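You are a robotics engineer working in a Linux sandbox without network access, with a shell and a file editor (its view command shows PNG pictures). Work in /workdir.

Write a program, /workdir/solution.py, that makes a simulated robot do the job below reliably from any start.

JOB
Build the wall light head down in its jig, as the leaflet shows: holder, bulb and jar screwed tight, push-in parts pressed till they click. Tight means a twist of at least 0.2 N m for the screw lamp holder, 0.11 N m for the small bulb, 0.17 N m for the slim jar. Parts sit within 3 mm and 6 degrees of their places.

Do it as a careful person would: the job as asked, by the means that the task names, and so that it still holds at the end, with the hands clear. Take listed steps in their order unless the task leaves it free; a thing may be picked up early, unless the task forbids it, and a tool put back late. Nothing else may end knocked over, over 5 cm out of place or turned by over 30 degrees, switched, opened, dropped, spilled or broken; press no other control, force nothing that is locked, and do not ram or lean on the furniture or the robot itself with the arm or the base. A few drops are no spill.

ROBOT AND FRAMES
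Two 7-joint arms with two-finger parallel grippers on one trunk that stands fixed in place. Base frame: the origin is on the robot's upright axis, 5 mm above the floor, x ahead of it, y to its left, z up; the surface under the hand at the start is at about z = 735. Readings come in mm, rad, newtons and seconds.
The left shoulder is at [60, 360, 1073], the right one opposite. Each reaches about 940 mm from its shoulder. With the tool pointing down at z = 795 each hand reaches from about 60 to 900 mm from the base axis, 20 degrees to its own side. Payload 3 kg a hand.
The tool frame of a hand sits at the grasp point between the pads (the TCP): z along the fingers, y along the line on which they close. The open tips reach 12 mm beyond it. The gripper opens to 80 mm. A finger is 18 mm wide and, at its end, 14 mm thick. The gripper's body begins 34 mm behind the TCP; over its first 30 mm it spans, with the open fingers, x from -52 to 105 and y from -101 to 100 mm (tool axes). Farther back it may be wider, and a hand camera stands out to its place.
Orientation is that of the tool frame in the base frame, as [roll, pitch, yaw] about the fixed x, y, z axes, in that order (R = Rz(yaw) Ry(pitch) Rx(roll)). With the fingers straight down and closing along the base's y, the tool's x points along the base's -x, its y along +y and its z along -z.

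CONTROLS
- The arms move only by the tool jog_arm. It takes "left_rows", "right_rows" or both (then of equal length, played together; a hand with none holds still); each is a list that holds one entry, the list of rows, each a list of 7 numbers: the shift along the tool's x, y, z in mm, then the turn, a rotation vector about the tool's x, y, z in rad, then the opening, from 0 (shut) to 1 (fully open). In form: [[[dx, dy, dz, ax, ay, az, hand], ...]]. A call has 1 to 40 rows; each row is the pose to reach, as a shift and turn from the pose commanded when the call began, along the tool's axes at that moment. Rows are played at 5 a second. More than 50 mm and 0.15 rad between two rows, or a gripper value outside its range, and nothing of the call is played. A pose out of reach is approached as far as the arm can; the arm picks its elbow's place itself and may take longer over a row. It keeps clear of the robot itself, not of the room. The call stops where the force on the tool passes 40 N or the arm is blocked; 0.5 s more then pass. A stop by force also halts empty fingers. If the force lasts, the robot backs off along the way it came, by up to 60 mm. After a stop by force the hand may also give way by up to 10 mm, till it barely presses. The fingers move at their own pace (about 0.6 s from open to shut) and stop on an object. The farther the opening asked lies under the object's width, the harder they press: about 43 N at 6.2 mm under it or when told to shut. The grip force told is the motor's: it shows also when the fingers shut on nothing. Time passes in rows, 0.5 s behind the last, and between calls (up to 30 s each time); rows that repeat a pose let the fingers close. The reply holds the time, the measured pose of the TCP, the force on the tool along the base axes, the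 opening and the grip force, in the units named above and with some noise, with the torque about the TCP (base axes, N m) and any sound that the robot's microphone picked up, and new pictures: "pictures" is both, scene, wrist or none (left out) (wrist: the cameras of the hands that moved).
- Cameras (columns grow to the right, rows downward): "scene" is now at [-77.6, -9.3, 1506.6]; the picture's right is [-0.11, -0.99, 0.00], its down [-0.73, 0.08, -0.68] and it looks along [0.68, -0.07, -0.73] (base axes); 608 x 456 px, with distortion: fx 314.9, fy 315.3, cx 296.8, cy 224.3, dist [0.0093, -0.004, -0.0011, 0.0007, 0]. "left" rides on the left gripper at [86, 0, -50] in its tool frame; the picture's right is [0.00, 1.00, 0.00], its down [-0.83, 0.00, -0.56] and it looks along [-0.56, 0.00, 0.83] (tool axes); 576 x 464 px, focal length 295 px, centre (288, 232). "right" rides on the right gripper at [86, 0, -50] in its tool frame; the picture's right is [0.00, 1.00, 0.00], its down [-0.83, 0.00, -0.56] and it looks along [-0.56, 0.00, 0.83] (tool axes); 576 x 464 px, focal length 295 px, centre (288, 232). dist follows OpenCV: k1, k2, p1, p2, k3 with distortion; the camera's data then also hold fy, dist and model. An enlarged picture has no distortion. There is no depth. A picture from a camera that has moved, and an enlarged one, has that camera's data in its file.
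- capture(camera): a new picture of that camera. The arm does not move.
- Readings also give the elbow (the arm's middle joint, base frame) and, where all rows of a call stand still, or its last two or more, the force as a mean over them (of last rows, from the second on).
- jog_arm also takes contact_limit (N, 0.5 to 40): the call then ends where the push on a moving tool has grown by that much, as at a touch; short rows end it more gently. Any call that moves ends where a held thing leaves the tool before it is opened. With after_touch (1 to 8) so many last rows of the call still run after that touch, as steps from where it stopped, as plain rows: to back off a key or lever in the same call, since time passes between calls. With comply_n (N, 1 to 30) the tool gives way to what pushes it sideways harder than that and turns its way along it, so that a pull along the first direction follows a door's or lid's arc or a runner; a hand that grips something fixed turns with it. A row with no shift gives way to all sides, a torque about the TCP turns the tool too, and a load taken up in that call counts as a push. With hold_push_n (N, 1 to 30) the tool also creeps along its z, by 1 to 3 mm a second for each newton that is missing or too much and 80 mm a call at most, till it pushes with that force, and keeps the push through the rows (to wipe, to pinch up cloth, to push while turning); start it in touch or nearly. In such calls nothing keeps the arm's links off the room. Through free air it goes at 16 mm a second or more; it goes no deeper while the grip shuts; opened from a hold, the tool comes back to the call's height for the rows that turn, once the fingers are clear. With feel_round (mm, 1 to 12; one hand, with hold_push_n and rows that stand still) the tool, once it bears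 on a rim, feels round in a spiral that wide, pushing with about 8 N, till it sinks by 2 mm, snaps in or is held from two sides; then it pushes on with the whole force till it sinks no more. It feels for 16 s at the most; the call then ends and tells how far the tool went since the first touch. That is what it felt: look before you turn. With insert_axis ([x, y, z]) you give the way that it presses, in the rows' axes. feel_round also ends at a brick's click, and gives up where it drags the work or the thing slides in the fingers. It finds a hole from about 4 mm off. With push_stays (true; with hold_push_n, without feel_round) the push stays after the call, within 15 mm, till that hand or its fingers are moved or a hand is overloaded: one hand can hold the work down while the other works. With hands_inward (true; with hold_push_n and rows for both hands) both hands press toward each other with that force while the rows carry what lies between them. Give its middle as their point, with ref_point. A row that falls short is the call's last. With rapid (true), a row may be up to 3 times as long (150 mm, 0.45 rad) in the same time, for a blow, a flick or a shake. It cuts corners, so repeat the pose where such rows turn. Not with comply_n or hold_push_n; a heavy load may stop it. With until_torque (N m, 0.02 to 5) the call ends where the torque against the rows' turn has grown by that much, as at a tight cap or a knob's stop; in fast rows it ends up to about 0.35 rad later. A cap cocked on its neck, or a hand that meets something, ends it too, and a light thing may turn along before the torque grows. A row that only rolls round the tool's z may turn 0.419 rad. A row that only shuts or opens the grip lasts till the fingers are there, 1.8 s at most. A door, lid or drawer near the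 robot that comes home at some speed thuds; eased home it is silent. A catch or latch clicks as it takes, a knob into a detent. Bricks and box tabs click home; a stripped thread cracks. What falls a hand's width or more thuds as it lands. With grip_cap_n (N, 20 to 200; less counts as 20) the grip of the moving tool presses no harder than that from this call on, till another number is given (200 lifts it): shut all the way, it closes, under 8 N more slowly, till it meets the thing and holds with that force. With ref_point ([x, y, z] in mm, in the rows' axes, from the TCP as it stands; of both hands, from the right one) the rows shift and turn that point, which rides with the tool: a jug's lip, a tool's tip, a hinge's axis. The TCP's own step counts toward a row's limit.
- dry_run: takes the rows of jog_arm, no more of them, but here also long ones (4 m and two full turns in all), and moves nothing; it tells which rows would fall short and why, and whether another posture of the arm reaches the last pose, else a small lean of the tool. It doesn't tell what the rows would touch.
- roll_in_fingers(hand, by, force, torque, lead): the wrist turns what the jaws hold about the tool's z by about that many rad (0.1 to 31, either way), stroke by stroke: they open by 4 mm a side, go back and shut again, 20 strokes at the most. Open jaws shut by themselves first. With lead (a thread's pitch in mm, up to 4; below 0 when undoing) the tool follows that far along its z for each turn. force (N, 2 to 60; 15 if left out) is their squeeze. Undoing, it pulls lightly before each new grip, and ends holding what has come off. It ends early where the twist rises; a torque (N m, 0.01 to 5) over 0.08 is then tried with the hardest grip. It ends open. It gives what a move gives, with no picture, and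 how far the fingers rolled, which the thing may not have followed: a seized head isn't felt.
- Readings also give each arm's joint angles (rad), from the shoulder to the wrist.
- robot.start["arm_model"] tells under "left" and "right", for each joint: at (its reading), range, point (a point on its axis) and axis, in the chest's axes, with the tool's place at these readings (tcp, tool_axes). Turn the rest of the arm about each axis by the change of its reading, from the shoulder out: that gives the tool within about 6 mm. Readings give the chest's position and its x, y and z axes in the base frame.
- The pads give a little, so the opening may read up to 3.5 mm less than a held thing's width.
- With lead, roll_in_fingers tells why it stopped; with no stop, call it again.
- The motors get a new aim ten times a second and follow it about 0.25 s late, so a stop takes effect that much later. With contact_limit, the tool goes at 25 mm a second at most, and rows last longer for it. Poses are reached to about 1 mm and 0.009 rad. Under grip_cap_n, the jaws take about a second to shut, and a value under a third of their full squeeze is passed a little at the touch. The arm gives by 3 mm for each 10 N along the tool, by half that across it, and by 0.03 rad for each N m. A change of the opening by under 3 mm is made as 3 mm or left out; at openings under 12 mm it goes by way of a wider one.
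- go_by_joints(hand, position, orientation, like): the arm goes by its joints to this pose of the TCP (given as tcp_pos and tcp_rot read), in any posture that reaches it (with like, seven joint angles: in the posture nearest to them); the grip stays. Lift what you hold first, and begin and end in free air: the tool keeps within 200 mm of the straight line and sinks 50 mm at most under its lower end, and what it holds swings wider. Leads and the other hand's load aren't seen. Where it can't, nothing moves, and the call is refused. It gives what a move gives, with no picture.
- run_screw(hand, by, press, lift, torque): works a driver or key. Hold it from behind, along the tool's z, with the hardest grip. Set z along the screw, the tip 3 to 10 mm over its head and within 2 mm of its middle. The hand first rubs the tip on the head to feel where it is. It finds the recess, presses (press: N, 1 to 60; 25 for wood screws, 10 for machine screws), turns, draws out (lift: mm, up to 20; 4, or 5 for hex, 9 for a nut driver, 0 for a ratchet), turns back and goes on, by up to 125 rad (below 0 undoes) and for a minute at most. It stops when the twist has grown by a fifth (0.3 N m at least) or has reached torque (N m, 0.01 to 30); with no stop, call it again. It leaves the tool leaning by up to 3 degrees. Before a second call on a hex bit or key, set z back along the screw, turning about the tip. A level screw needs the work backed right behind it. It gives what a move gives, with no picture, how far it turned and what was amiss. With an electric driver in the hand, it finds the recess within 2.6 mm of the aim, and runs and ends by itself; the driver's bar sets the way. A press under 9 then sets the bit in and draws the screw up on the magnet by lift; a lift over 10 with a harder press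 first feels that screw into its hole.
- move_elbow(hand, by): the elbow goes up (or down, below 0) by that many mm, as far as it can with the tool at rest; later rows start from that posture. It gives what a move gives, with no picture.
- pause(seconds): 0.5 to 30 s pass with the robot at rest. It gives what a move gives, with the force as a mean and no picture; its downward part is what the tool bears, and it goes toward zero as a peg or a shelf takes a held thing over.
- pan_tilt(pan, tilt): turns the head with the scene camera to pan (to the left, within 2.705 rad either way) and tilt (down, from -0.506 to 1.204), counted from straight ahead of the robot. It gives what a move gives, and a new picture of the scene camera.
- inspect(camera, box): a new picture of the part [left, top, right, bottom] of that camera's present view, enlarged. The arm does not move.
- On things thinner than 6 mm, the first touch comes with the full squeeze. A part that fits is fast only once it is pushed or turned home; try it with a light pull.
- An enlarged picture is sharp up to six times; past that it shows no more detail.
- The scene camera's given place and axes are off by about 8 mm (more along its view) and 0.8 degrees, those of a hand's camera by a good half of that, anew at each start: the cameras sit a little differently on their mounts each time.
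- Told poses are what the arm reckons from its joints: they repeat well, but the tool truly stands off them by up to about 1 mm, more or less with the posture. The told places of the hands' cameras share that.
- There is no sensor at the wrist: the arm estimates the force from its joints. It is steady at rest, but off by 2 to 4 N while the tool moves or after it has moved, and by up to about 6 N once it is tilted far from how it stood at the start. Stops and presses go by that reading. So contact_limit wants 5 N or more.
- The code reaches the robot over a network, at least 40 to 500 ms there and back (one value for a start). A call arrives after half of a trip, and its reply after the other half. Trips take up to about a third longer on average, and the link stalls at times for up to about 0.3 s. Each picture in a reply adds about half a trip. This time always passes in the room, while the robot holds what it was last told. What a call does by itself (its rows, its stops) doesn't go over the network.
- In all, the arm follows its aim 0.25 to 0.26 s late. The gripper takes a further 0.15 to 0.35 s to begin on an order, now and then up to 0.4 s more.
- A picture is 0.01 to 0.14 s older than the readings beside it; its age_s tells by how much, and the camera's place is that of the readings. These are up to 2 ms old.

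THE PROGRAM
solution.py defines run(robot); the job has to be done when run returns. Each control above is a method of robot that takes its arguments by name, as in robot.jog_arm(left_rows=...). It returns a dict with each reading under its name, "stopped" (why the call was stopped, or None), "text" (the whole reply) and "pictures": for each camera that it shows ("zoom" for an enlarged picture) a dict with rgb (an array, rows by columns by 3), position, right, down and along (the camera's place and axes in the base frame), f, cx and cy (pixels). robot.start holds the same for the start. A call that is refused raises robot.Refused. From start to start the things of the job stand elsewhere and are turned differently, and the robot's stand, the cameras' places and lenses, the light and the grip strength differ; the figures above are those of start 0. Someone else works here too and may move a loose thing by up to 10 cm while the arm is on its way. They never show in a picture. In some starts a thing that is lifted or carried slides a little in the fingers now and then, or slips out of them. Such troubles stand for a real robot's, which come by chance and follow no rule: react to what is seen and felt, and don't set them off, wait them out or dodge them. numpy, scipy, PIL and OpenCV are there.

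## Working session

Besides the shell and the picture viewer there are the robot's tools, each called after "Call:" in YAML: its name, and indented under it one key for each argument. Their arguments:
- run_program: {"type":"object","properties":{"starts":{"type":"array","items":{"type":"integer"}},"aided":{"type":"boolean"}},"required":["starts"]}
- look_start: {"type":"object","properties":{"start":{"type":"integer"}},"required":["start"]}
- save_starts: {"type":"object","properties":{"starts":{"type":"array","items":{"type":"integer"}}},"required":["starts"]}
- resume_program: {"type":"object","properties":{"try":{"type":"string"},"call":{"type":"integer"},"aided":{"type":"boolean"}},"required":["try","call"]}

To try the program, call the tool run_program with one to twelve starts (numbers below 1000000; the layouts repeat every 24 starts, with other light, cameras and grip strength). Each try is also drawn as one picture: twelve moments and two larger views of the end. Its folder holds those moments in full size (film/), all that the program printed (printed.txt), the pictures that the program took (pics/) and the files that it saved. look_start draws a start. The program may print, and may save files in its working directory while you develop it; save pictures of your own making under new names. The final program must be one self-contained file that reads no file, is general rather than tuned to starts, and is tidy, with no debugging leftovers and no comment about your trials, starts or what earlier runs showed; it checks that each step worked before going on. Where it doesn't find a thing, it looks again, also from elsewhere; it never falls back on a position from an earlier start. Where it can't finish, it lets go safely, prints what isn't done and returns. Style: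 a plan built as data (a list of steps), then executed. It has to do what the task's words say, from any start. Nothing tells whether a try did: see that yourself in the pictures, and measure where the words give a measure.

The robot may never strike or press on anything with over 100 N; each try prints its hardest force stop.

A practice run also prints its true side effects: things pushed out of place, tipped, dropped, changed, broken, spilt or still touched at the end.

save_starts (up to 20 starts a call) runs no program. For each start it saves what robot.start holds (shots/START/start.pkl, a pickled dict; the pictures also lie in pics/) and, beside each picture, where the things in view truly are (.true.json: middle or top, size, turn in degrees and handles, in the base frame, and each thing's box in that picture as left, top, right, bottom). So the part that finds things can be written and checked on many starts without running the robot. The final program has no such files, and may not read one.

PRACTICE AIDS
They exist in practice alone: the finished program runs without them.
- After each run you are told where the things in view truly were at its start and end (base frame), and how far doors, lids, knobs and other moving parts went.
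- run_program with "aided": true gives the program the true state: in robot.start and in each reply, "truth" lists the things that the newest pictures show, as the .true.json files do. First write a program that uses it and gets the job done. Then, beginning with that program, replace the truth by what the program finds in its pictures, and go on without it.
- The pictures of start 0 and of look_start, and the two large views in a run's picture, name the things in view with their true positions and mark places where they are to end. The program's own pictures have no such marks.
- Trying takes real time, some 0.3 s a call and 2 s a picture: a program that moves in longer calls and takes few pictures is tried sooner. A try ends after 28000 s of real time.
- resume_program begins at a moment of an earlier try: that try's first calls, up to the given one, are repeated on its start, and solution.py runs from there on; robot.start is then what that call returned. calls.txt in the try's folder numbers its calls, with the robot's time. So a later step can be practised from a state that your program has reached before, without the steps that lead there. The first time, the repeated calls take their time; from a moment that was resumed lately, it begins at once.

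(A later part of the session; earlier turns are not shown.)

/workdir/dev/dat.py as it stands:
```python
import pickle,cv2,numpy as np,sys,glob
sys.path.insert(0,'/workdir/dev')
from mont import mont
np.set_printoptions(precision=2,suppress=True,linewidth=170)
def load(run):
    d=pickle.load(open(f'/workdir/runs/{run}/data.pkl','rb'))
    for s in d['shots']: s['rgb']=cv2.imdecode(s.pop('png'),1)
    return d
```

```bash
cd /workdir && cat src/50_arm.py src/80_grasp.py
```

```text
# ---------------------------------------------------------------- the arms

PALM = Shape(Block(WHITE, (-22, 22), (-101, 101), (-64, -34)), Block(WHITE, (-32, 32), (-103, 103), (-108, -64)),
             Block(BLACK, (-53, -22), (-16, 16), (-80, -42)), Block(BLACK, (70, 106), (-22, 22), (-82, -38)),
             Block(BLACK, (30, 95), (-20, 20), (-115, -78)),
             Lathe(WHITE, [(0, -260), (48, -260), (48, -108), (0, -108)]), step=5)
FINGER = Shape(Block(BLACK, (-9, 9), (0, 14), (-6, 12)), Block(WHITE, (-10.5, 10.5), (3, 20), (-18, -6)),
               Block(WHITE, (-10.5, 10.5), (6, 26), (-34, -18)), step=2)
OCTAGON = np.array([(0, -1), (0.42, -1), (1, -0.42), (1, 0.42), (0.42, 1), (0, 1)])
BALL, BERTH = (Shape(Lathe(WHITE, radius * OCTAGON), step=radius / 4.7) for radius in (66, 100))
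WIDEST = 80.0
ROW_SHIFT, ROW_TURN, ROW_DROP = 45.0, 0.14, 18.0


def divide(start, goal, step=ROW_SHIFT, angle=ROW_TURN):
    """Evenly spaced poses on the straight way from start to goal."""
    count = int(np.ceil(max(np.divide(gap(start, goal), (step, angle)).max(), 1)))
    return [between(start, goal, (k + 1) / count) for k in range(count)]


def paced(poses, pace):
    """As few rows as trace the way through the poses, at a share of the greatest speed and slower on the way down."""
    fine = [step for a, b in zip(poses, poses[1:]) for step in divide(a, b, 4, 0.02)]
    rows = [poses[0]]
    for here, ahead in zip(fine, fine[1:]):
        if np.greater([*gap(rows[-1], ahead), (rows[-1] - ahead)[2, 3]], (pace * ROW_SHIFT, ROW_TURN, ROW_DROP)).any():
            rows.append(here)
    return rows[1:] + fine[-1:] * 2


def joined(first, second, axis):
    """Two pictures side by side, with the brighter one dimmed to match at the seam."""
    gain = np.median((np.take(first, -1, axis) + 1.0) / (np.take(second, 0, axis) + 1.0), axis=0)
    return np.concatenate([first * np.minimum(1 / gain, 1), second * np.minimum(gain, 1)], axis=axis)


def hand_at(tool, width):
    aside = shift(y=width / 2)
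    return [Thing("finger", FINGER, tool @ aside), Thing("finger", FINGER, tool @ turn(PI * Z) @ aside),
            Thing("palm", PALM, tool)]


class Rig:
    """The robot with its newest readings; fastened is set when a part is heard to click or felt to be tight."""

    def __init__(self, robot):
        self.robot, self.state = robot, dict(robot.start)
        self.left, self.right = self.arms = Arm(self, "left", 1), Arm(self, "right", -1)
        self.left.other, self.right.other = self.right, self.left
        self.fastened = False

    def call(self, control, **arguments):
        holds = [arm.hold if arm.held else None for arm in self.arms]
        try:
            reply = getattr(self.robot, control)(**arguments)
            self.state.update(reply)
        except self.robot.Refused as refusal:
            raise Trouble(f"{control} was refused: {refusal}") from refusal
        finally:
            for arm, hold in zip(self.arms, holds):
                if f"{arm.name}_rows" in arguments or arguments.get("hand") == arm.name:
                    arm.take_note(hold)
        self.fastened |= any(sign in reply["text"] for sign in ("snap", "click", "rose to the torque asked"))
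        for arm in self.arms:
            if arm.held and (f"({arm.name} hand): the held thing left" in reply["text"] or arm.width < max(arm.held_width - 9, 0.8)):
                raise Dropped(f"the {arm.held.name} slipped out of the {arm.name} hand")
        return reply


class Arm:
    """One arm with its gripper and its camera."""

    def __init__(self, rig, name, side):
        self.rig, self.name, self.side = rig, name, side
        chest = pose(rig.state["chest position"], Rotation.from_matrix(np.array(rig.state["chest axes"]).T).as_matrix())
        self.chain = Chain(rig.state["arm_model"][name], chest)
        self.opening, self.other, self.mount = WIDEST, None, Offset()
        self.aim, self.held, self.held_width = self.pose, None, 0.0
        self.shunned = []  # tool poses at which the present step went wrong
        self.first = View(rig.state["pictures"][name], self.mount, Offset(), [])
        self.told = inv(self.pose) @ self.first.told

    def read(self, key):
        return np.array(self.rig.state[f"{self.name}_{key}"], float)

    @property
    def pose(self):
        return pose(self.read("tcp_pos"), Rotation.from_euler("xyz", self.read("tcp_rot")).as_matrix())

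    @property
    def joints(self):
        return self.read("joint angles")

    @property
    def width(self):
        return float(self.read("grip_width"))

    @property
    def eye(self):
        return (self.pose @ self.told)[:3, 3]

    @property
    def hold(self):
        """The tool's pose in the frame of the thing that it holds."""
        return inv(self.held.place) @ self.pose

    def links(self, tool, joints, ball=BALL):
        """Balls that cover the arm from its foot to the hand."""
        (own,), (points,), (axes,) = self.chain.forward(joints)
        upper = [*np.linspace(points[1] - 200 * Z, points[1], 3), *np.linspace(points[1], points[3], 4)[1:-1]]
        lower = [*np.linspace(points[3], points[5], 6)[:-1], points[5] + 45 * axes[5], points[5] - 45 * axes[5],
                 apply(own, -245 * Z)]
        return [Thing("arm", ball, pose(middle)) for middle in [*upper, *lower + (tool - own)[:3, 3]]]

    def ground(self):
        """What the other arm has to keep off: this one, with a wide berth round its elbow and forearm."""
        return self.body() + self.links(self.pose, self.joints, BERTH)[4:]

    def body(self, tool=None, joints=None):
        """The forearm, the hand and what it holds: as they stand, or with the tool at the given pose."""
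        tool, joints = self.pose if tool is None else tool, self.joints if joints is None else joints
        carried = [self.held.at(tool @ inv(self.hold))] if self.held else []
        return hand_at(tool, max(self.width, self.opening)) + carried + self.links(tool, joints)

    def crosses(self, tool, joints):
        """Whether the arm would lie over or under the other one."""
        own, other = (np.array([part.middle[:2] for part in parts]) for parts in
                      (self.body(tool, joints), self.other.links(self.other.pose, self.other.joints)))
        return np.linalg.norm(own[:, None] - other, axis=2).min() < 150

    def aimed(self, eye, bearing, tilt):
        """The tool pose that puts the camera at eye, facing the bearing; tilt makes it look more steeply down."""
        axes = turn(bearing * Z) @ turn(tilt * Y) @ DOWN
        return pose(eye - axes[:3, :3] @ self.told[:3, 3], axes)

    def rows(self, poses):
        steps = [inv(self.aim) @ goal for goal in poses]
        return {f"{self.name}_rows": [[[*step[:3, 3].tolist(), *rotvec(step).tolist(), float(self.opening / WIDEST)]
                                       for step in steps]]}

    def would_meet(self, poses):
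        """Whether the robot itself is in the way."""
        return "would meet" in self.rig.robot.dry_run(**self.rows(poses[:40]))["text"]

    def play(self, poses, **options):
        """Moves through the poses; returns the last reply."""
        for first in range(0, len(poses), 40):
            batch = poses[first:first + 40]
            rows, self.aim = self.rows(batch), batch[-1]
            reply = self.rig.call("jog_arm", **rows, **options)
            if reply["stopped"]:
                break
        return reply

    def take_note(self, hold):
        """After a call: reckons what pose is commanded, which the joints' friction hides, and where the load is."""
        close = np.less(gap(self.aim, self.pose), (1.6, 0.015)).all()
        self.aim = between(self.pose, self.aim, 0.65 * close)
        if self.held:
            self.held.place = self.pose @ inv(hold)

    def follow(self, poses, **options):
        reply = self.play(poses, **options)
        if reply["stopped"] or (np.array(gap(self.pose, poses[-1])) > (15, 0.1)).any():
            raise Trouble(f"the {self.name} hand fell short: {reply['stopped']}")

    def line(self, goal, step=20):
        self.follow(divide(self.aim, goal, step))

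    def creep(self, goal, way):
        """Comes up to goal along a direction, in ever shorter legs till the tool is well on that line."""
        for back in (2.5, 1.2, 0.5, 0):
            self.line(pose(-back * way) @ goal, 10)
            if norm(np.cross((goal - self.pose)[:3, 3], way)) < 0.4 or self.read("ft_force") @ way < -8:
                break

    def probe(self, goal, force=7, step=4):
        """Moves towards goal till something is touched; returns how far it still is."""
        self.play(divide(self.aim, goal, step), contact_limit=force)
        return gap(self.pose, goal)[0]

    def grip(self, opening):
        self.opening = min(opening, WIDEST)
        self.play([self.aim] * 3)

    def raise_elbow(self):
        """Brings the elbow back over the line from shoulder to wrist if it has swung aside."""
        shoulder, elbow, wrist = self.chain.forward(self.joints)[1][0, 1::2]
        if abs((elbow - shoulder) @ unit(np.cross(Z, wrist - shoulder))) > 70:
            self.rig.call("move_elbow", hand=self.name, by=100)

    def sweep(self, goal, joints):
        """Poses and postures on a straight line to a goal and its posture, turning the way round that the joints allow."""
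        count = max(gap(self.pose, goal)[0] / 25, np.abs(joints - self.joints).max() / 0.2)
        shares = np.linspace(0, 1, int(count) + 2)[:, None]
        postures = self.joints + shares * (joints - self.joints)
        poses = self.chain.forward(postures)[0]
        poses[:, :3, 3] = self.pose[:3, 3] + shares * (goal - self.pose)[:3, 3]
        poses[0], poses[-1] = self.pose, goal
        return poses, postures

    def view(self, picture, slack):
        return View(picture, self.mount, slack, [part for arm in self.rig.arms for part in hand_at(arm.pose, arm.width)])

    def enlarge(self, box):
        return self.rig.call("inspect", camera=self.name, box=[int(edge) for edge in box])["pictures"]["zoom"]

    def overview(self):
        """All that the camera sees, put together from four enlarged quarters."""
        half = self.first.size // 2
        tiles = [[self.enlarge([*half * (i, j), *half * (i + 1, j + 1)]) for i in (0, 1)] for j in (0, 1)]
        upper, lower = (joined(left["rgb"], right["rgb"], 1) for left, right in tiles)
        return self.view({**tiles[0][0], "rgb": joined(upper, lower, 0)}, Offset())

    def close_ups(self, *balls):
        """Enlarged pictures of those balls, each a middle and a radius, that lie in the camera's field."""
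        views, slack, size = [], Offset(), self.first.size
        for point, radius in balls:
            local = apply(inv(self.pose @ self.told @ self.mount.place), point)
            half = size * np.clip(self.first.f * radius * norm(local) / max(local[2], 1) ** 2 / size[1], 1 / 11.5, 0.5)
            if local[2] > 20 and self.first.inside(self.first.pixels(local), -half[1] / 2):
                middle = np.clip(self.first.pixels(local), half, size - half)
                views.append(self.view(self.enlarge([*middle - half, *middle + half]), slack))
        return views


# ---------------------------------------------------------------- choosing grasps

# tool is the pose of the TCP in the part's frame; spare is the most that each finger may stand off before closing.
Grasp = namedtuple("Grasp", "tool width cost spare", defaults=[0, 7])
ALL_ROUND = np.arange(24) * PI / 12
CLOSING_Y, CLOSING_X = (0, PI), (PI / 2, -PI / 2)
TILTS = np.array([0, 8, -8, 16, -16, 24, -24, 32]) * DEG


def from_top(width, tip, spins=ALL_ROUND, tilts=TILTS, at=(0, 0), cost=0.0):
    """Grasps along a part's axis, with the fingertips at the height tip."""
    return [Grasp(shift(*at, tip + 6 * np.cos(tilt) + 9 * abs(np.sin(tilt))) @ turn(spin * Z) @ turn(tilt * Y) @ DOWN
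                  @ shift(z=-6), width, cost + 3 * abs(tilt)) for spin in spins for tilt in tilts]


def from_side(width, height, depth, spins=ALL_ROUND, cost=0.0, rolls=(0, PI), tilts=(0, 0.25, -0.25, 0.55)):
    """Grasps across a part's axis, which lies depth beyond the TCP; unrolled, the camera is at the part's lower end."""
    return [Grasp(shift(z=height) @ turn(spin * Z) @ turn(-PI / 2 * Y) @ DOWN @ turn(roll * Z) @ turn(tilt * Y)
                  @ shift(z=-depth), width, cost + 2 * abs(tilt))
            for spin, roll, tilt in itertools.product(spins, rolls, tilts)]


def by_ends(length, depth, spins=ALL_ROUND):
    return from_side(length, length / 2, depth, spins, 0.5, CLOSING_X)


def by_wall(width, tip, radius, bearings=ALL_ROUND[::2], cost=0.0, spare=7):
    """Grasps from the top with one finger inside a ring."""
    return [grasp._replace(tool=turn(bearing * Z) @ grasp.tool, spare=spare)
            for bearing in bearings for grasp in from_top(width, tip, CLOSING_X, TILTS[:5], (radius, 0), cost)]


def flipped(grasps):
    """The same grasps from below, for a part that has fallen on its head."""
    return [grasp._replace(tool=UPSIDE_DOWN @ grasp.tool, cost=grasp.cost + 2) for grasp in grasps]


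GRASPS = {
    "hood": from_top(9.8, 124) + from_top(9.8, 137, cost=1) + from_side(9.8, 120, 5, rolls=[PI], tilts=(0, -0.25)),
    "disc": from_top(26, 8) + flipped([grasp._replace(tool=turn(spin * Z) @ grasp.tool) for spin in ALL_ROUND[::2]
                                       for grasp in from_top(76, -9, CLOSING_Y, [0], (27, 0))]),
    "spacer": from_top(20, 35) + from_side(20, 10, 5) + from_side(20, 34, 5),
    "lid": (from_top(51.8, 2.5) + from_top(51.8, 8, cost=1) + by_wall(4.7, 6, 23.5, cost=2)
            + flipped(from_top(51.8, -10)) + from_side(51.8, 5, 5)),
    "holder": (from_top(27, 19) + from_side(27, 6, 4) + from_side(27, 2, 8, cost=0.5) + from_side(27, 18, 6)
               + from_side(27, 33, 8) + by_ends(37, 6) + flipped(from_top(27, -15))),
    "sleeve": by_wall(7, 12, 14.5, spare=4.5) + by_ends(22, 24.5),
    "pipe": (by_wall(3, 97, 43.4, [0]) + by_wall(3, 95, 43.4, ALL_ROUND[3::3], cost=1.5)
             + flipped(by_wall(3, -15, 43.4, [2, -2]))
             + [grasp._replace(tool=shift(69) @ grasp.tool) for grasp in from_side(40, 20, 30, CLOSING_X, 0, CLOSING_X, (0, 0.25, -0.25))]),
    "connector": (from_top(20, 22, CLOSING_Y) + from_top(20, 26.5, CLOSING_Y, cost=0.3)
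                  + [grasp for height, cost in ((6, 0), (0, 0.5), (16, 0), (28, 0.5)) for higher in (0, 1)
                     for grasp in from_side(20, height, 7 + 3.5 * higher, CLOSING_Y, cost + higher)
                     + from_side(14, height, 5 + 5.5 * higher, CLOSING_X, cost + higher)]
                  + by_ends(34, 7, CLOSING_X + CLOSING_Y) + flipped(from_top(14, -14, CLOSING_X))),
    "cover": (from_top(70, 18, CLOSING_Y) + from_top(18.8, 29.5, at=(0, -14), cost=1)
              + flipped(from_top(44, -18, CLOSING_X) + from_top(70, -18, CLOSING_Y))
              + from_side(70, 12, 6, CLOSING_Y) + from_side(44, 12, 18, CLOSING_X)),
< truncated 59 characters > + from_side(11.6, -2.5, 9, cost=0.5)
                + from_side(18, 14, 7) + from_side(18, 22, 9, cost=0.5) + by_ends(26, 8) + flipped(from_top(11.6, -7))),
    "plate": (from_top(3, 82, CLOSING_X, at=(10.5, 10)) + from_top(3, 82, CLOSING_X, at=(10.5, -35), cost=1)
              + [grasp._replace(tool=shift(y=19) @ grasp.tool) for grasp in from_side(5, 65.5, 8, CLOSING_Y, 0, CLOSING_X)
                 if grasp.tool[0, 2] > 0]),
    "pin": (from_top(14, 20) + from_side(6, 3, 7) + from_side(6, 3, 9.5, cost=0.5) + from_side(6, -1.5, 8, cost=1)
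            + from_side(14, 21, 8) + from_side(14, 30, 9, cost=0.5) + by_ends(28, 8) + flipped(from_top(6, -11))),
    "bulb": (from_top(31.2, 34) + from_side(13.4, 10, 4) + from_side(13.4, 7, 8, cost=0.5)
             + from_side(31.2, 42, 5)),
    "jar": (from_top(52, 73) + flipped(from_top(42.6, -14))
            + [grasp for height, depth, cost in ((48, 4, 0), (32, 6, 0.5), (80, 6, 0.5))
               for grasp in from_side(52, height, depth, cost=cost, tilts=(0, 0.25, -0.25))]),
    "collar": from_top(60, 12.5) + flipped(by_wall(21.3, -14, 36.4)),
}
# Where the fingertips press on a part, and how far apart they are.
PRESSES = {
    "hood": from_top(0, 150),
    "disc": from_top(14, 20),
    "spacer": from_top(13, 44),
    "lid": from_top(36, 15),
    "sleeve": from_top(30, 22),
    "pipe": from_top(76, 110),
    "plate": from_top(0, 100, at=(10.5, 0)),
    "connector": from_top(0, 34, CLOSING_Y + CLOSING_X),
    "cover": from_top(0, 28.1, at=(0, 12)),
    "grommet": from_top(0, 26),
    "pin": from_top(0, 28),
    "collar": [grasp for grasp in from_side(65, 18.8, 12, tilts=(0.25, -0.25, 0.42, -0.42)) if grasp.tool[2, 2] < 0],
}
TWO_ENDED = ("spacer", "sleeve")
# The least turn about its axis after which a part looks the same.
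SYMMETRY = {"hood": PI / 2, "connector": PI}
SKEWS = [turn_about(6 * Z, (lean, 0, yaw)) for lean, yaw in
         ((0, 0.22), (0, -0.22), (0, 0.45), (0, -0.45), (0.22, 0), (-0.22, 0))]
READY = 40.0  # how far short of a grasp the hand stops for a last look
SHOVE = 60.0  # how far a part is pushed to get at it
TOPPLING = ("hood", "plate", "grommet", "pin", "bulb")

Way = namedtuple("Way", "cost arm tool detail")
NO_WAY = Way(np.inf, None, None, None)


def cheapest(ways):
    return min(ways, key=lambda way: way.cost, default=NO_WAY)


def spins_of(part):
    return ALL_ROUND if part.shape.round else np.arange(0, 6.2, SYMMETRY.get(part.name, 2 * PI))


def effort(arm, tools, way=None):
    """What it costs an arm to reach each tool pose, and the pose beside it that way gives."""
    postures, cost = arm.chain.solve(tools)
    if way:
        cost = np.maximum(cost, arm.chain.track([way(tool) for tool in tools], postures, 10)[1])
    for shunned in arm.shunned:
        apart = np.linalg.norm(np.subtract(tools, shunned) / (0.5, 0.5, 0.5, 100), axis=(1, 2))
        cost += 2 * np.maximum(1 - apart / 1.5, 0)
    return postures, cost


class Planner:
    """Finds the ways to bring one part to its home: directly, or from hand to hand."""

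    def __init__(self, hands, part, home, step, obstacles):
        self.hands, self.rig, self.bench = hands, hands.rig, hands.bench
        self.part, self.home, self.step, self.obstacles = part, home, step, obstacles
        self.known = {}

    def remembered(self, method, arm, grasp):
        likeness = grasp.tool[2] if self.part.shape.round else grasp.tool.ravel()
        key = (method, arm, grasp.width, *np.round(likeness, 2))
            self.known[key] = method(arm, grasp).cost

    def delivery(self, arm, grasp):
        """The tool's pose with the part at home, and how far above that the hand has to let go."""
        if grasp.tool[2, 2] > -0.7:
            return NO_WAY
        tools = [self.home @ turn(spin * Z) @ grasp.tool for spin in spins_of(self.part)]
        costs = effort(arm, tools, lambda tool: shift(z=self.step.via[0][2] + 40) @ tool)[1]
        costs += 4 * (self.step.torque > 0 and grasp.tool[2, 2] > -0.995)
        best = NO_WAY
        for k in costs.argsort():
            early = 0.0
            while early <= self.step.fall and costs[k] + 0.2 * early < best.cost:
                hand = hand_at(shift(z=early) @ tools[k], grasp.width + 4)
                room = room_between(hand, self.bench.stack, 4)
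                if room > -0.3:
                    cost = (costs[k] + 0.2 * early + 0.2 * (4 - room) + 4 * max(0.9 - room, 0)
                            + 0.4 * (6 - room_between(hand[2:], self.bench.stack, 6)))
                    best = cheapest([best, Way(cost, arm, tools[k], early)])
                if room > 0.9:
                    break
                early += max(0.5, 1 - room)
        return best

    def partners(self, giver, grasp):
        """The grasps with which the other hand can take the part over and deliver it, the best first."""
        giving = hand_at(grasp.tool, grasp.width - 1)[:2] + hand_at(grasp.tool, grasp.width + 8)
        ways = [Way(other.cost + self.remembered(self.delivery, giver.other, other) + 1.5
                    - abs(other.tool[:3, 1] @ grasp.tool[:3, 1]), giver.other, None, other) for other in GRASPS[self.part.name]]
        for way in sorted(ways, key=lambda way: way.cost):
            if np.isfinite(way.cost):
                taking = hand_at(way.detail.tool, way.detail.width - 1)[:2] + hand_at(way.detail.tool, way.detail.width + 12)
                if room_between(giving, taking, 2) > 1.5 and room_between(giving[-1:], taking[-1:], 5) >= 5:
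                    yield way

    def partner(self, giver, grasp):
        return next(self.partners(giver, grasp), NO_WAY)

    def hand_over(self, giver, grasp):
        """Where the giving hand holds the part out, and the grasp of the taking one."""
        jig, best = self.bench.jig.place[:3, 3], NO_WAY
        for partner in itertools.islice(self.partners(giver, grasp), 3):
            link = inv(grasp.tool) @ partner.detail.tool
            apex = turn(swing(unit(Z + link[:3, 2] - 0.01 * X), -Z))
            apex = turn((giver.side * PI / 2 - np.arctan2(-apex[1, 2], -apex[0, 2])) * Z) @ apex
            tools = np.array([pose((x, y, jig[2] + z), turn(yaw * Z) @ turn(lean * Y) @ apex)
                              for x, y, z, yaw, lean in itertools.product(
                                  jig[0] + np.array([-90, -30, 30]), (-240, -120, 0, 120, 240), (110, 180, 260, 340),
                                  (-0.5, 0, 0.5), (0, 0.5, -0.5, 1.3, -1.3))])
            giving, costs = effort(giver, tools)
            taking, more = effort(giver.other, tools @ link, lambda tool: tool @ shift(z=-60))
            nearness = np.maximum(1 - np.linalg.norm(tools[:, :2, 3] - jig[:2], axis=1) / 170, 0)
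            costs = partner.cost + (costs + more) / 2 + (tools[:, 2, 3] - jig[2]) / 200 + 6 * nearness
            for k in costs.argsort():
                if costs[k] < best.cost:
                    bodies = [hand_at(tool, 50) + arm.links(tool, joints) for arm, tool, joints in
                              ((giver, tools[k], giving[k]), (giver.other, tools[k] @ link, taking[k]))]
                    if (room_between(bodies[0] + bodies[1], self.obstacles, 25) >= 25
                            and all(room_between(one, other[3:], 50) >= 50 for one, other in (bodies, bodies[::-1]))):
                        best = Way(costs[k], giver, tools[k], partner.detail)
        return best

    def onward(self, arm, grasp):
        """What it costs to go on from a grasp: to deliver, to hand over, or to put the part down and take it anew."""
        if "best" not in self.known:
            self.known["best"] = min(self.remembered(self.delivery, *pair)
                                     for pair in itertools.product(self.rig.arms, GRASPS[self.part.name]))
        direct = self.remembered(self.delivery, arm, grasp)
        if np.isfinite(direct):
            return direct
        return min(3 + self.remembered(self.partner, arm, grasp), self.known["best"] + 9 + self.part.shape.radius / 10)

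    def free_spots(self, arm):
        """Spots on the boards that an arm reaches and where there is room for the part, the handiest first."""
        spots = [apply(board.place, (x, y, 0)) for board in self.bench.boards for x, y in itertools.product(
            *(spread(low + 45, high - 45, 30) for low, high in board.shape.boxes[0, :2]))]
        ring = np.array([outward(bearing, 0) for bearing in ALL_ROUND])
        area = np.vstack([ring * r + 6 * Z for r in spread(0, max(self.part.shape.radius, 36), 6)])
        spots = [spot for spot in spots if min(thing.distance(area + spot, 3) for thing in self.obstacles) >= 3
                 and effort(arm, [pose(spot + 100 * Z, DOWN)])[1][0] < 3]
        return sorted(spots, key=lambda spot: max(norm(spot - each.chain.points[0]) for each in self.rig.arms)
                      - 3 * min(thing.distance(spot[None] + 70 * Z, 70) for thing in self.obstacles))

    def put_down(self, arm, grasp):
        """The tool's pose for laying the part on a free spot, from which it can be taken better."""
        shape = self.part.shape
        rests = [(0, min((resting(shape, attitude @ turn(spin * Z)) for spin in spins_of(self.part)),
                         key=lambda rest: rest[2] @ grasp.tool[:, 2])) for attitude in ATTITUDES[self.part.name]
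                 if attitude is not UPRIGHT or self.part.name not in TOPPLING]
        if self.part.name not in CRADLED.values():
            rests.append((100, resting(shape, DOWN @ pose(axes=inv(grasp.tool)))))
        ways = []
        for spot, (cost, rest), yaw in itertools.product(self.free_spots(arm)[:12:3], rests, ALL_ROUND[::4]):
            place = pose(spot) @ turn(yaw * Z) @ rest
            tool = place @ grasp.tool
            if tool[2, 2] < -0.8 and room_between(hand_at(shift(z=4) @ tool, grasp.width + 10), self.obstacles, 3) > 2:
                ways.append(Way(effort(arm, [tool])[1][0] + (cost or min(self.pick(place).cost, 100)), arm, tool, None))
        return cheapest(ways)

    def finishing(self, grasps):
        """The easiest of the grasps on the part where it stands in the stack."""
        tools = [self.part.place @ grasp.tool for grasp in grasps]
        ways = [Way(cost + grasp.cost, arm, tool, grasp) for arm in self.rig.arms
                for grasp, tool, cost in zip(grasps, tools, effort(arm, tools, lambda tool: shift(z=50) @ tool)[1])]
        best = NO_WAY
        for way in sorted(ways, key=lambda way: way.cost):
            if way.cost < best.cost:
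                lowest = shift(z=min(self.home[2, 3] - self.part.place[2, 3], 0)) @ way.tool
                room = room_between(hand_at(lowest, way.detail.width + 4 * (self.step.torque > 0)), self.obstacles, 4)
                best = cheapest([best, way._replace(cost=way.cost + 0.3 * (4 - room) ** 2)])
        return best

    def room_for(self, tool, opening, needed):
        """The least room on the hand's way down to a grasp; the fingertips may come nearer to the ground."""
        room = 4.0
        for back, up in ((4, 0), (0, 0), (15, 0), (READY, 0), (READY, 30), (READY, 70), (READY, 120), (READY, 170)):
            if room > needed:
                hand = hand_at(shift(z=up) @ tool @ shift(z=-back), opening)
                room = min(room, room_between(hand, self.obstacles, 4) + 2 * (back == 0))
        return room

    def spares_forearm(self, way):
        (joints,), _ = way.arm.chain.solve(way.tool)
        return room_between(way.arm.links(way.tool, joints), self.obstacles, 5) > 0

    def pick(self, place, skews=(UPRIGHT,)):
        """The best way to take the part from a place; a hand that comes askew turns the part as it closes."""
        options = [(grasp, skew) for grasp in GRASPS[self.part.name] for skew in skews
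                   if (place @ grasp.tool @ skew)[2, 2] < -0.75]
        tools = [place @ grasp.tool @ skew for grasp, skew in options]
        ways = []
        for arm in self.rig.arms if options else ():
            crowding = max(0, 400 - abs(place[1, 3] - self.hands.parking(arm.other)[1, 3])) ** 3 / 2e6
            for (grasp, skew), tool, cost in zip(options, tools, effort(arm, tools, lambda at: at @ shift(z=-READY))[1]):
                if np.isfinite(cost):
                    cost += crowding + grasp.cost + 4 * (1 + tool[2, 2]) + 12 * (3 - np.trace(skew[:3, :3]))
                    ways.append(Way(cost + self.onward(arm, grasp), arm, tool, (grasp, skew)))
        best = NO_WAY
        for way in sorted(ways, key=lambda way: way.cost):
            grasp, skew = way.detail
            for spare in sorted({2.5, 4.5, grasp.spare}) if way.cost < best.cost and self.spares_forearm(way) else ():
                opening = min((grasp.width + 18 * norm(skew[1, ::2])) / skew[1, 1] + 2 * spare, WIDEST)
                needed = max(4 - np.sqrt((best.cost - way.cost) / 0.5), -1)
                room = self.room_for(way.tool, opening, needed)
                if room <= needed:
                    break
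                cost = way.cost + 0.5 * (4 - room) ** 2 + 0.2 * (7 - spare)
                best = cheapest([best, Way(cost, way.arm, way.tool, (grasp, opening, skew))])
        return best

    def best_pick(self):
        way = self.pick(self.part.place)
        if way.cost > self.known.get("best", 0) + 9:
            way = cheapest([way, self.pick(self.part.place, SKEWS)])
        return way

    def shove(self):
        """Where shut fingers come down beside a part that cannot be grasped, and the shift that brings it into the open."""
        part, ways = self.part, []
        points = apply(part.place, part.shape.points) - part.middle
        for out in (outward(bearing, 0) for bearing in ALL_ROUND[::2]):
            track = [part.at(pose(far * out + 5 * Z) @ part.place) for far in np.linspace(15, SHOVE, 4)]
            if room_between(track, self.obstacles, 1) > 0:
                behind = part.middle + ((points @ out).min() - 22) * out
                tools = np.array([pose(behind + height * Z) @ turn(spin * Z) @ turn(tilt * Y) @ DOWN
                                  for height in (points[:, 2].min() + 18, max(points[:, 2].max() + 2, 18))
                                  for spin in ALL_ROUND[::2] for tilt in (0, 0.35, -0.35)])
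                afterwards = min(self.pick(pose(SHOVE * out) @ part.place).cost, 100 + 5 * out[0])
                for arm in self.rig.arms:
                    costs = np.maximum(effort(arm, tools)[1], effort(arm, pose(SHOVE * out) @ tools)[1])
                    ways += [Way(cost + afterwards, arm, tool, (SHOVE + 8) * out) for cost, tool in zip(costs, tools)]
        for way in sorted(ways, key=lambda way: way.cost):
            if (np.isfinite(way.cost) and self.spares_forearm(way)
                    and all(self.room_for(pose(share * way.detail) @ way.tool, 0, 3) > 3 for share in (0, 0.5, 1))):
                return way
        return NO_WAY
```

```bash
cd /workdir && cat dev/lab.py; cat mk.sh; ls dev; cat dev/t1.py
```

```text
import os
os.environ['OPENBLAS_NUM_THREADS']='1'
exec(open('/workdir/dev/dat.py').read())
import time
for f in sorted(glob.glob('/workdir/src/[0-9]*.py')): exec(compile(open(f).read(),f,'exec'))
def overlay(v,things,others=(),gamma=0.75,up=1,crop=None):
    im=(255*(v.rgb[...,::-1]/255)**gamma).astype('uint8')
    if up!=1: im=cv2.resize(im,None,fx=up,fy=up,interpolation=cv2.INTER_CUBIC)
    im=np.ascontiguousarray(im); allp=[]
    for t in things:
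        p,n,_=v.contour(t,[o for o in [*things,*others] if o is not t],2000)
        for q in v.project(apply(t.place,p)):
            q=(q+0.5)*up-0.5; allp.append(q); cv2.circle(im,(int(q[0]*16),int(q[1]*16)),10,(0,255,0),-1,cv2.LINE_AA,4)
    if crop and allp:
        a=np.array(allp); c=(a.min(0)+a.max(0))/2; h=(a.max(0)-a.min(0)).max()*0.6
        s=crop/(2*h); im=cv2.warpAffine(im,np.array([[s,0,crop/2-s*c[0]],[0,s,crop/2-s*c[1]]]),(crop,crop))
    im=np.ascontiguousarray(im[::-1,::-1]); cv2.putText(im,str(getattr(v,'i','')),(3,18),0,0.6,(0,255,255),2)
    return im
def slacks(views): return {v.slack:SLACK for v in views}
def edge_report(views,thing,others=(),reach=1.5,minn=12):
    """per circle / line: least-squares shift of the edge"""
    groups={}; sh=thing.shape
    for v in views:
        m=match(v,thing,others,reach,3000)
        if not m: continue
        miss,local=misses(m)
        push=np.column_stack([m.normals,-(m.normals*local[:,:2]).sum(1)/local[:,2]])*v.f/local[:,2:]
        own=push@(inv(v.camera)@thing.place)[:3,:3]; k=np.linalg.norm(own,axis=1); own/=k[:,None]; miss=miss/k
        for p,g,e,c in zip(m.points,own,miss,m.clear):
            if c<0.4: continue
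            key=None
            for x,y,r0,z0,r1,z1,_ in sh.cones:
                r=np.hypot(p[0]-x,p[1]-y); o=unit([p[0]-x,p[1]-y,0])
                if abs(r-r0)+abs(p[2]-z0)<1e-4: key=f'rim@{x:g},{y:g} r{r0:g} z{z0:g}'; row=[g@o,g[2],g[0]*(x!=0),g[1]*(x!=0)]; break
                if z1>p[2]>z0 and abs(r-r0-(r1-r0)*(p[2]-z0)/(z1-z0))<1e-4: key=f'side@{x:g},{y:g} r{r0:g} z{z0:g}'; row=[g@o,0,g[0]*(x!=0),g[1]*(x!=0)]
            if key is None:
                j=np.abs(sh.edges[:,:3]-p).sum(1).argmin(); t=sh.edges[j,3:6]
                if abs(t).max()<0.9999: key='mark'; row=[g@np.cross(t,Z),0,g[0],g[1]]
                else: key='line '+','.join('*' if abs(a)>0.5 else f'{b:g}' for a,b in zip(t,p)); row=[*(g*(1-abs(t))),0]
            groups.setdefault(key,[]).append((*row,-e))
    out=[]
    for k,g in sorted(groups.items()):
        g=np.array(g)
        if len(g)<minn: continue
        A,b=g[:,:4],g[:,4]; w=np.ones(len(b))
        for it in range(12):
            x=np.linalg.solve(A.T@(A*w[:,None])+0.01*w.sum()*np.eye(4),A.T@(w*b)); w=1/(1+((A@x-b)/0.15)**2)
        out.append(f"{k} n{len(g)}: {' '.join(f'{a:.2f}' for a in (x[:3] if k[0]=='l' else x if abs(x[2:]).sum() else x[:2]))} e{np.median(abs(A@x-b)):.2f}")
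    print(thing.name,' | '.join(out))
def true_place(t,shape,mid=None):
    R=turn(t['yaw']*DEG*Z); return pose(t['centre'],R)@pose(-np.array(shape.middle if mid is None else mid))
LONG={'hood':'cone hood','disc':'centring disc','spacer':'spacer tube','lid':'drilled lid','holder':'screw lamp holder','sleeve':'sealing sleeve','pipe':'bracket pipe','connector':'lever connector','cover':'bracket cover','plate':'wall plate','bulb':'small bulb','jar':'slim jar','collar':'trim collar','jig':'lamp jig'}
def rectify(v,place,o,ax,ay,rx,ry,scale,tick=10,gamma=0.6):
    xs=np.arange(rx[0],rx[1],1/scale); ys=np.arange(ry[1],ry[0],-1/scale)
    P=np.array(o,float)+xs[None,:,None]*np.array(ax)+ys[:,None,None]*np.array(ay)
    im=cv2.remap(v.rgb[...,::-1],v.project(apply(place,P)).astype('f4'),None,cv2.INTER_CUBIC)
    im=np.ascontiguousarray((255*(im/255)**gamma).astype('uint8'))
    for x in np.arange(np.ceil(rx[0]/tick)*tick,rx[1],tick):
        u=int(round((x-rx[0])*scale)); cv2.putText(im,f'{x:g}',(u-8,12),0,0.4,(0,255,255),1)
        for y in np.arange(np.ceil(ry[0]/tick)*tick,ry[1],tick):
            w=int(round((ry[1]-y)*scale)); cv2.circle(im,(u,w),1,(0,0,255),-1); cv2.putText(im,f'{y:g}',(0,w+4),0,0.4,(0,255,255),1)
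    return im
def survey_views(run):
    d=load(run); M={h:Offset() for h in('left','right')}; V=[]
    for i,s in enumerate(d['shots']):
        a=s['rgb']; s['rgb']=joined(joined(a[:464,:576],a[:464,576:],1),joined(a[464:,:576],a[464:,576:],1),0)
        T=s['told']; p=dict(rgb=s['rgb'],position=T[:3,3],right=T[:3,0],down=T[:3,1],along=T[:3,2],f=s['f'],cx=s['centre'][0]+.5,cy=s['centre'][1]+.5)
        v=View(p,M[s['hand']],Offset(),[t for h,w in s['widths'].items() for t in hand_at(s['tools'][h],w)]); v.tag=s['tag']; v.hand=s['hand']; v.i=i; V.append(v)
    return d,V,M
def meas(run,n):
    d=pickle.load(open(f'/workdir/runs/{run}/m/{n:03d}.pkl','rb')); V=[]; sl={}
    for i,s in enumerate(d['views']):
        T=s['told']; p=dict(rgb=cv2.imdecode(s['png'],1),position=T[:3,3],right=T[:3,0],down=T[:3,1],along=T[:3,2],f=s['f'],cx=s['centre'][0]+.5,cy=s['centre'][1]+.5)
        m=Offset(); m.place=s['mount']; v=View(p,m,sl.setdefault(s['slack'],Offset()),[Thing(a,FINGER if a=='finger' else PALM,b) for a,b in s['hands']]); v.i=i; V.append(v)
    b=Bench(); b.things=[Thing(a,LEAFLET_STAND if a=='leaflet' else SHAPES[a],p) for a,p in d['things']]; b.stack=[b.things[k] for k in d['stack']]; b.height=b.jig.place[2,3]
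    B=Builder.__new__(Builder); B.bench=b
    return B,b.things[d['part']],V
def crop(v,things,point,radius,size=400,gamma=0.55,others=()):
    c=v.project(point); r=radius*v.f/norm(point-v.camera[:3,3]); s=size/2/r
    up=unit(v.project(point+Z)-c); R=s*np.array([[-up[1],up[0]],[-up[0],-up[1]]]); A=np.column_stack([R,size/2-R@c])
    im=cv2.warpAffine((255*(v.rgb[...,::-1]/255)**gamma).astype('uint8'),A,(size,size),flags=cv2.INTER_CUBIC)
    for k,t in enumerate(things):
        p,n,_=v.contour(t,[o for o in [*things,*others] if o is not t],2000)
        for q in v.project(apply(t.place,p))@R.T+A[:,2]: cv2.circle(im,(int(q[0]*16),int(q[1]*16)),14,(0,255,0) if k==0 else (255,0,255),-1,cv2.LINE_AA,4)
    return im
import re
class Fake:
    class Refused(Exception): pass
    def __init__(s,n): s.start=pickle.load(open(f'/workdir/shots/{n%24}/start.pkl','rb'))
def rig_at(run,call):
    r=Rig(Fake(int(run.split('start')[1])))
    for l in open(f'/workdir/runs/{run}/texts.txt'):
        if int(l.split()[0])>call: break
        for k,v in re.findall(r'; ((?:left|right)_[a-z_ ]+): (\[[^]]*\]|[\d.]+)',l): r.state[k]=eval(v)
    for a in r.arms: a.opening=a.width
    return r
def last_m(run,name,k=-1,views=None):
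    return int([m for m in re.findall(r' m(\d+) '+name+r' (\d+)',open(f'/workdir/runs/{run}/log.txt').read()) if views in (None,int(m[1]))][k][0])
def planner_at(run,n,step):
    B,p,V=meas(run,n); B.rig=Rig(Fake(int(run.split('start')[1]))); B.hands=Hands(B.rig,B.bench)
    B.measure(p,V,twins(p))
    if p.shape.round: p.place=p.place@turn(np.arctan2(p.place[2,1],p.place[2,0])*Z)
    return B,p,V,B.planner(PLAN[step],p)
def gs(g): return f'w{g.width:g}t{np.arctan2(g.tool[2,0],-g.tool[2,2])/DEG:.0f}z{g.tool[2,3]:.0f}'
import json
def history(run,pt,lo,hi,radius,size=220,most=8):
    out=[]; pt=np.array(pt,float)
    for k in range(lo,hi+1):
        f=f'/workdir/runs/{run}/pics/{k:03d}_zoom.json'
        if not os.path.exists(f): continue
        j=json.load(open(f)); j['rgb']=np.zeros((464,576,3)); v=View(j,Offset(),Offset(),[])
        if v.inside(v.project(pt),10): out.append((k,f,v))
    ims=[]
    for i in sorted(set(np.linspace(0,len(out)-1,most).astype(int))):
        k,f,v=out[i]; v.rgb=cv2.imread(f[:-4]+'png')[...,::-1]; im=crop(v,[],pt,radius,size,0.8); cv2.putText(im,str(k),(3,18),0,0.6,(0,255,255),2); ims.append(im)
    return np.hstack(ims)
def overviews(run,lo,hi,state=0):
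    """Views of the overviews that a run took between two calls"""
    st=pickle.load(open(f'/workdir/runs/{run}/state{state}.pkl','rb')); M=[Offset(),Offset()]
    for m,p in zip(M,st['mounts']): m.place=p
    V=[]; k=lo; P=lambda k:f'/workdir/runs/{run}/pics/{k:03d}_zoom.'
    while k<=hi:
        if all(os.path.exists(P(k+i)+'json') for i in range(4)) and abs(json.load(open(P(k)+'json'))['cx']-576)<9 and abs(json.load(open(P(k+3)+'json'))['cx'])<9:
            j=json.load(open(P(k)+'json')); t=[cv2.imread(P(k+i)+'png')[...,::-1] for i in range(4)]
            j['rgb']=joined(joined(t[0],t[1],1),joined(t[2],t[3],1),0); r=rig_at(run,k)
            a=int(np.argmin([norm(a.eye-j['position']) for a in r.arms]))
            v=View(j,M[a],Offset(),[p for a in r.arms for p in hand_at(a.pose,a.width)]); v.i=k; V.append(v); k+=4
        else: k+=1
    return V
def bench_at(run,state):
    d=pickle.load(open(f'/workdir/runs/{run}/state{state}.pkl','rb')); b=Bench()
    b.things=[Thing(a,LEAFLET_STAND if a=='leaflet' else SHAPES[a],p) for a,p in d['things']]; b.stack=[b.things[k] for k in d['stack']]; b.height=d['height']; return b
#!/bin/bash
# mk.sh [LAST] [try step]  -> dev solution.py ; mk.sh final -> clean
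cd /workdir
cat src/*.py > solution.py
[ "$1" = final ] && exit
echo "SAVE = True; SKIP = ${SKIP:-0}; LAST = ${1:-99}; RESUME = $([ -n "$2" ] && echo "('$2', $3)" || echo None)" >> solution.py
cat dev/hook.py >> solution.py
[ -n "$2" ] && python3 -c "import pickle;print('call',pickle.load(open('runs/$2/state$3.pkl','rb'))['calls'])"
python3 -c "import solution" && python3 -m pyflakes solution.py 2>/dev/null
true
cal.pkl
dat.py
e3.py
h1.py
h2.py
hook.py
lab.py
m2.py
mkstate.py
mont.py
p1.py
p2.py
p3.py
rel.py
s4.py
s5.py
s6.py
t1.py
t2.py
w1.py
exec(open('/workdir/dev/lab.py').read())
import collections
res=collections.defaultdict(list)
for f in sorted(glob.glob('runs/01[359]*/log.txt'))[int(sys.argv[1])::2]:
    run=f.split('/')[1]; t=open(f).read()
    for m in re.finditer(r'study (\w+)\n(?:(?!.* m\d\d\d ).*\n)*.* m(\d+) \1 3',t):
        if m[1] in('spacer','sleeve','hood','pipe','bulb') or len(res[m[1]])>14 or m[1]+run in res.get('seen',''): continue
        res['seen']=res.get('seen','')+m[1]+run
        B,p,V=meas(run,int(m[2]))
        if not twins(p): continue
        free={v.slack: SLACK if v.slack is V[-1].slack else OTHER_POSTURE for v in V}; sc=[]
        for pl in [p.place,*twins(p)]:
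            g=p.at(pl); s,=fit(V,[g],{**free,g:LOOSE},[t for t in B.bench.things if t is not p],(5,3.5,2.5,1.7,1.2,.8)); sc.append(s+orange_found(V,g))
            for s in free: s.place=pose()
        res[m[1]].append(f'{100*sc[0]:.0f}/{100*max(sc[1:]):.0f}'+(f'({run[1:3]}s{run[9:]}m{m[2]})' if sc[0]<1.1*max(sc[1:]) else ''))
del res['seen']
for k,v in res.items(): print(k,*v)
```

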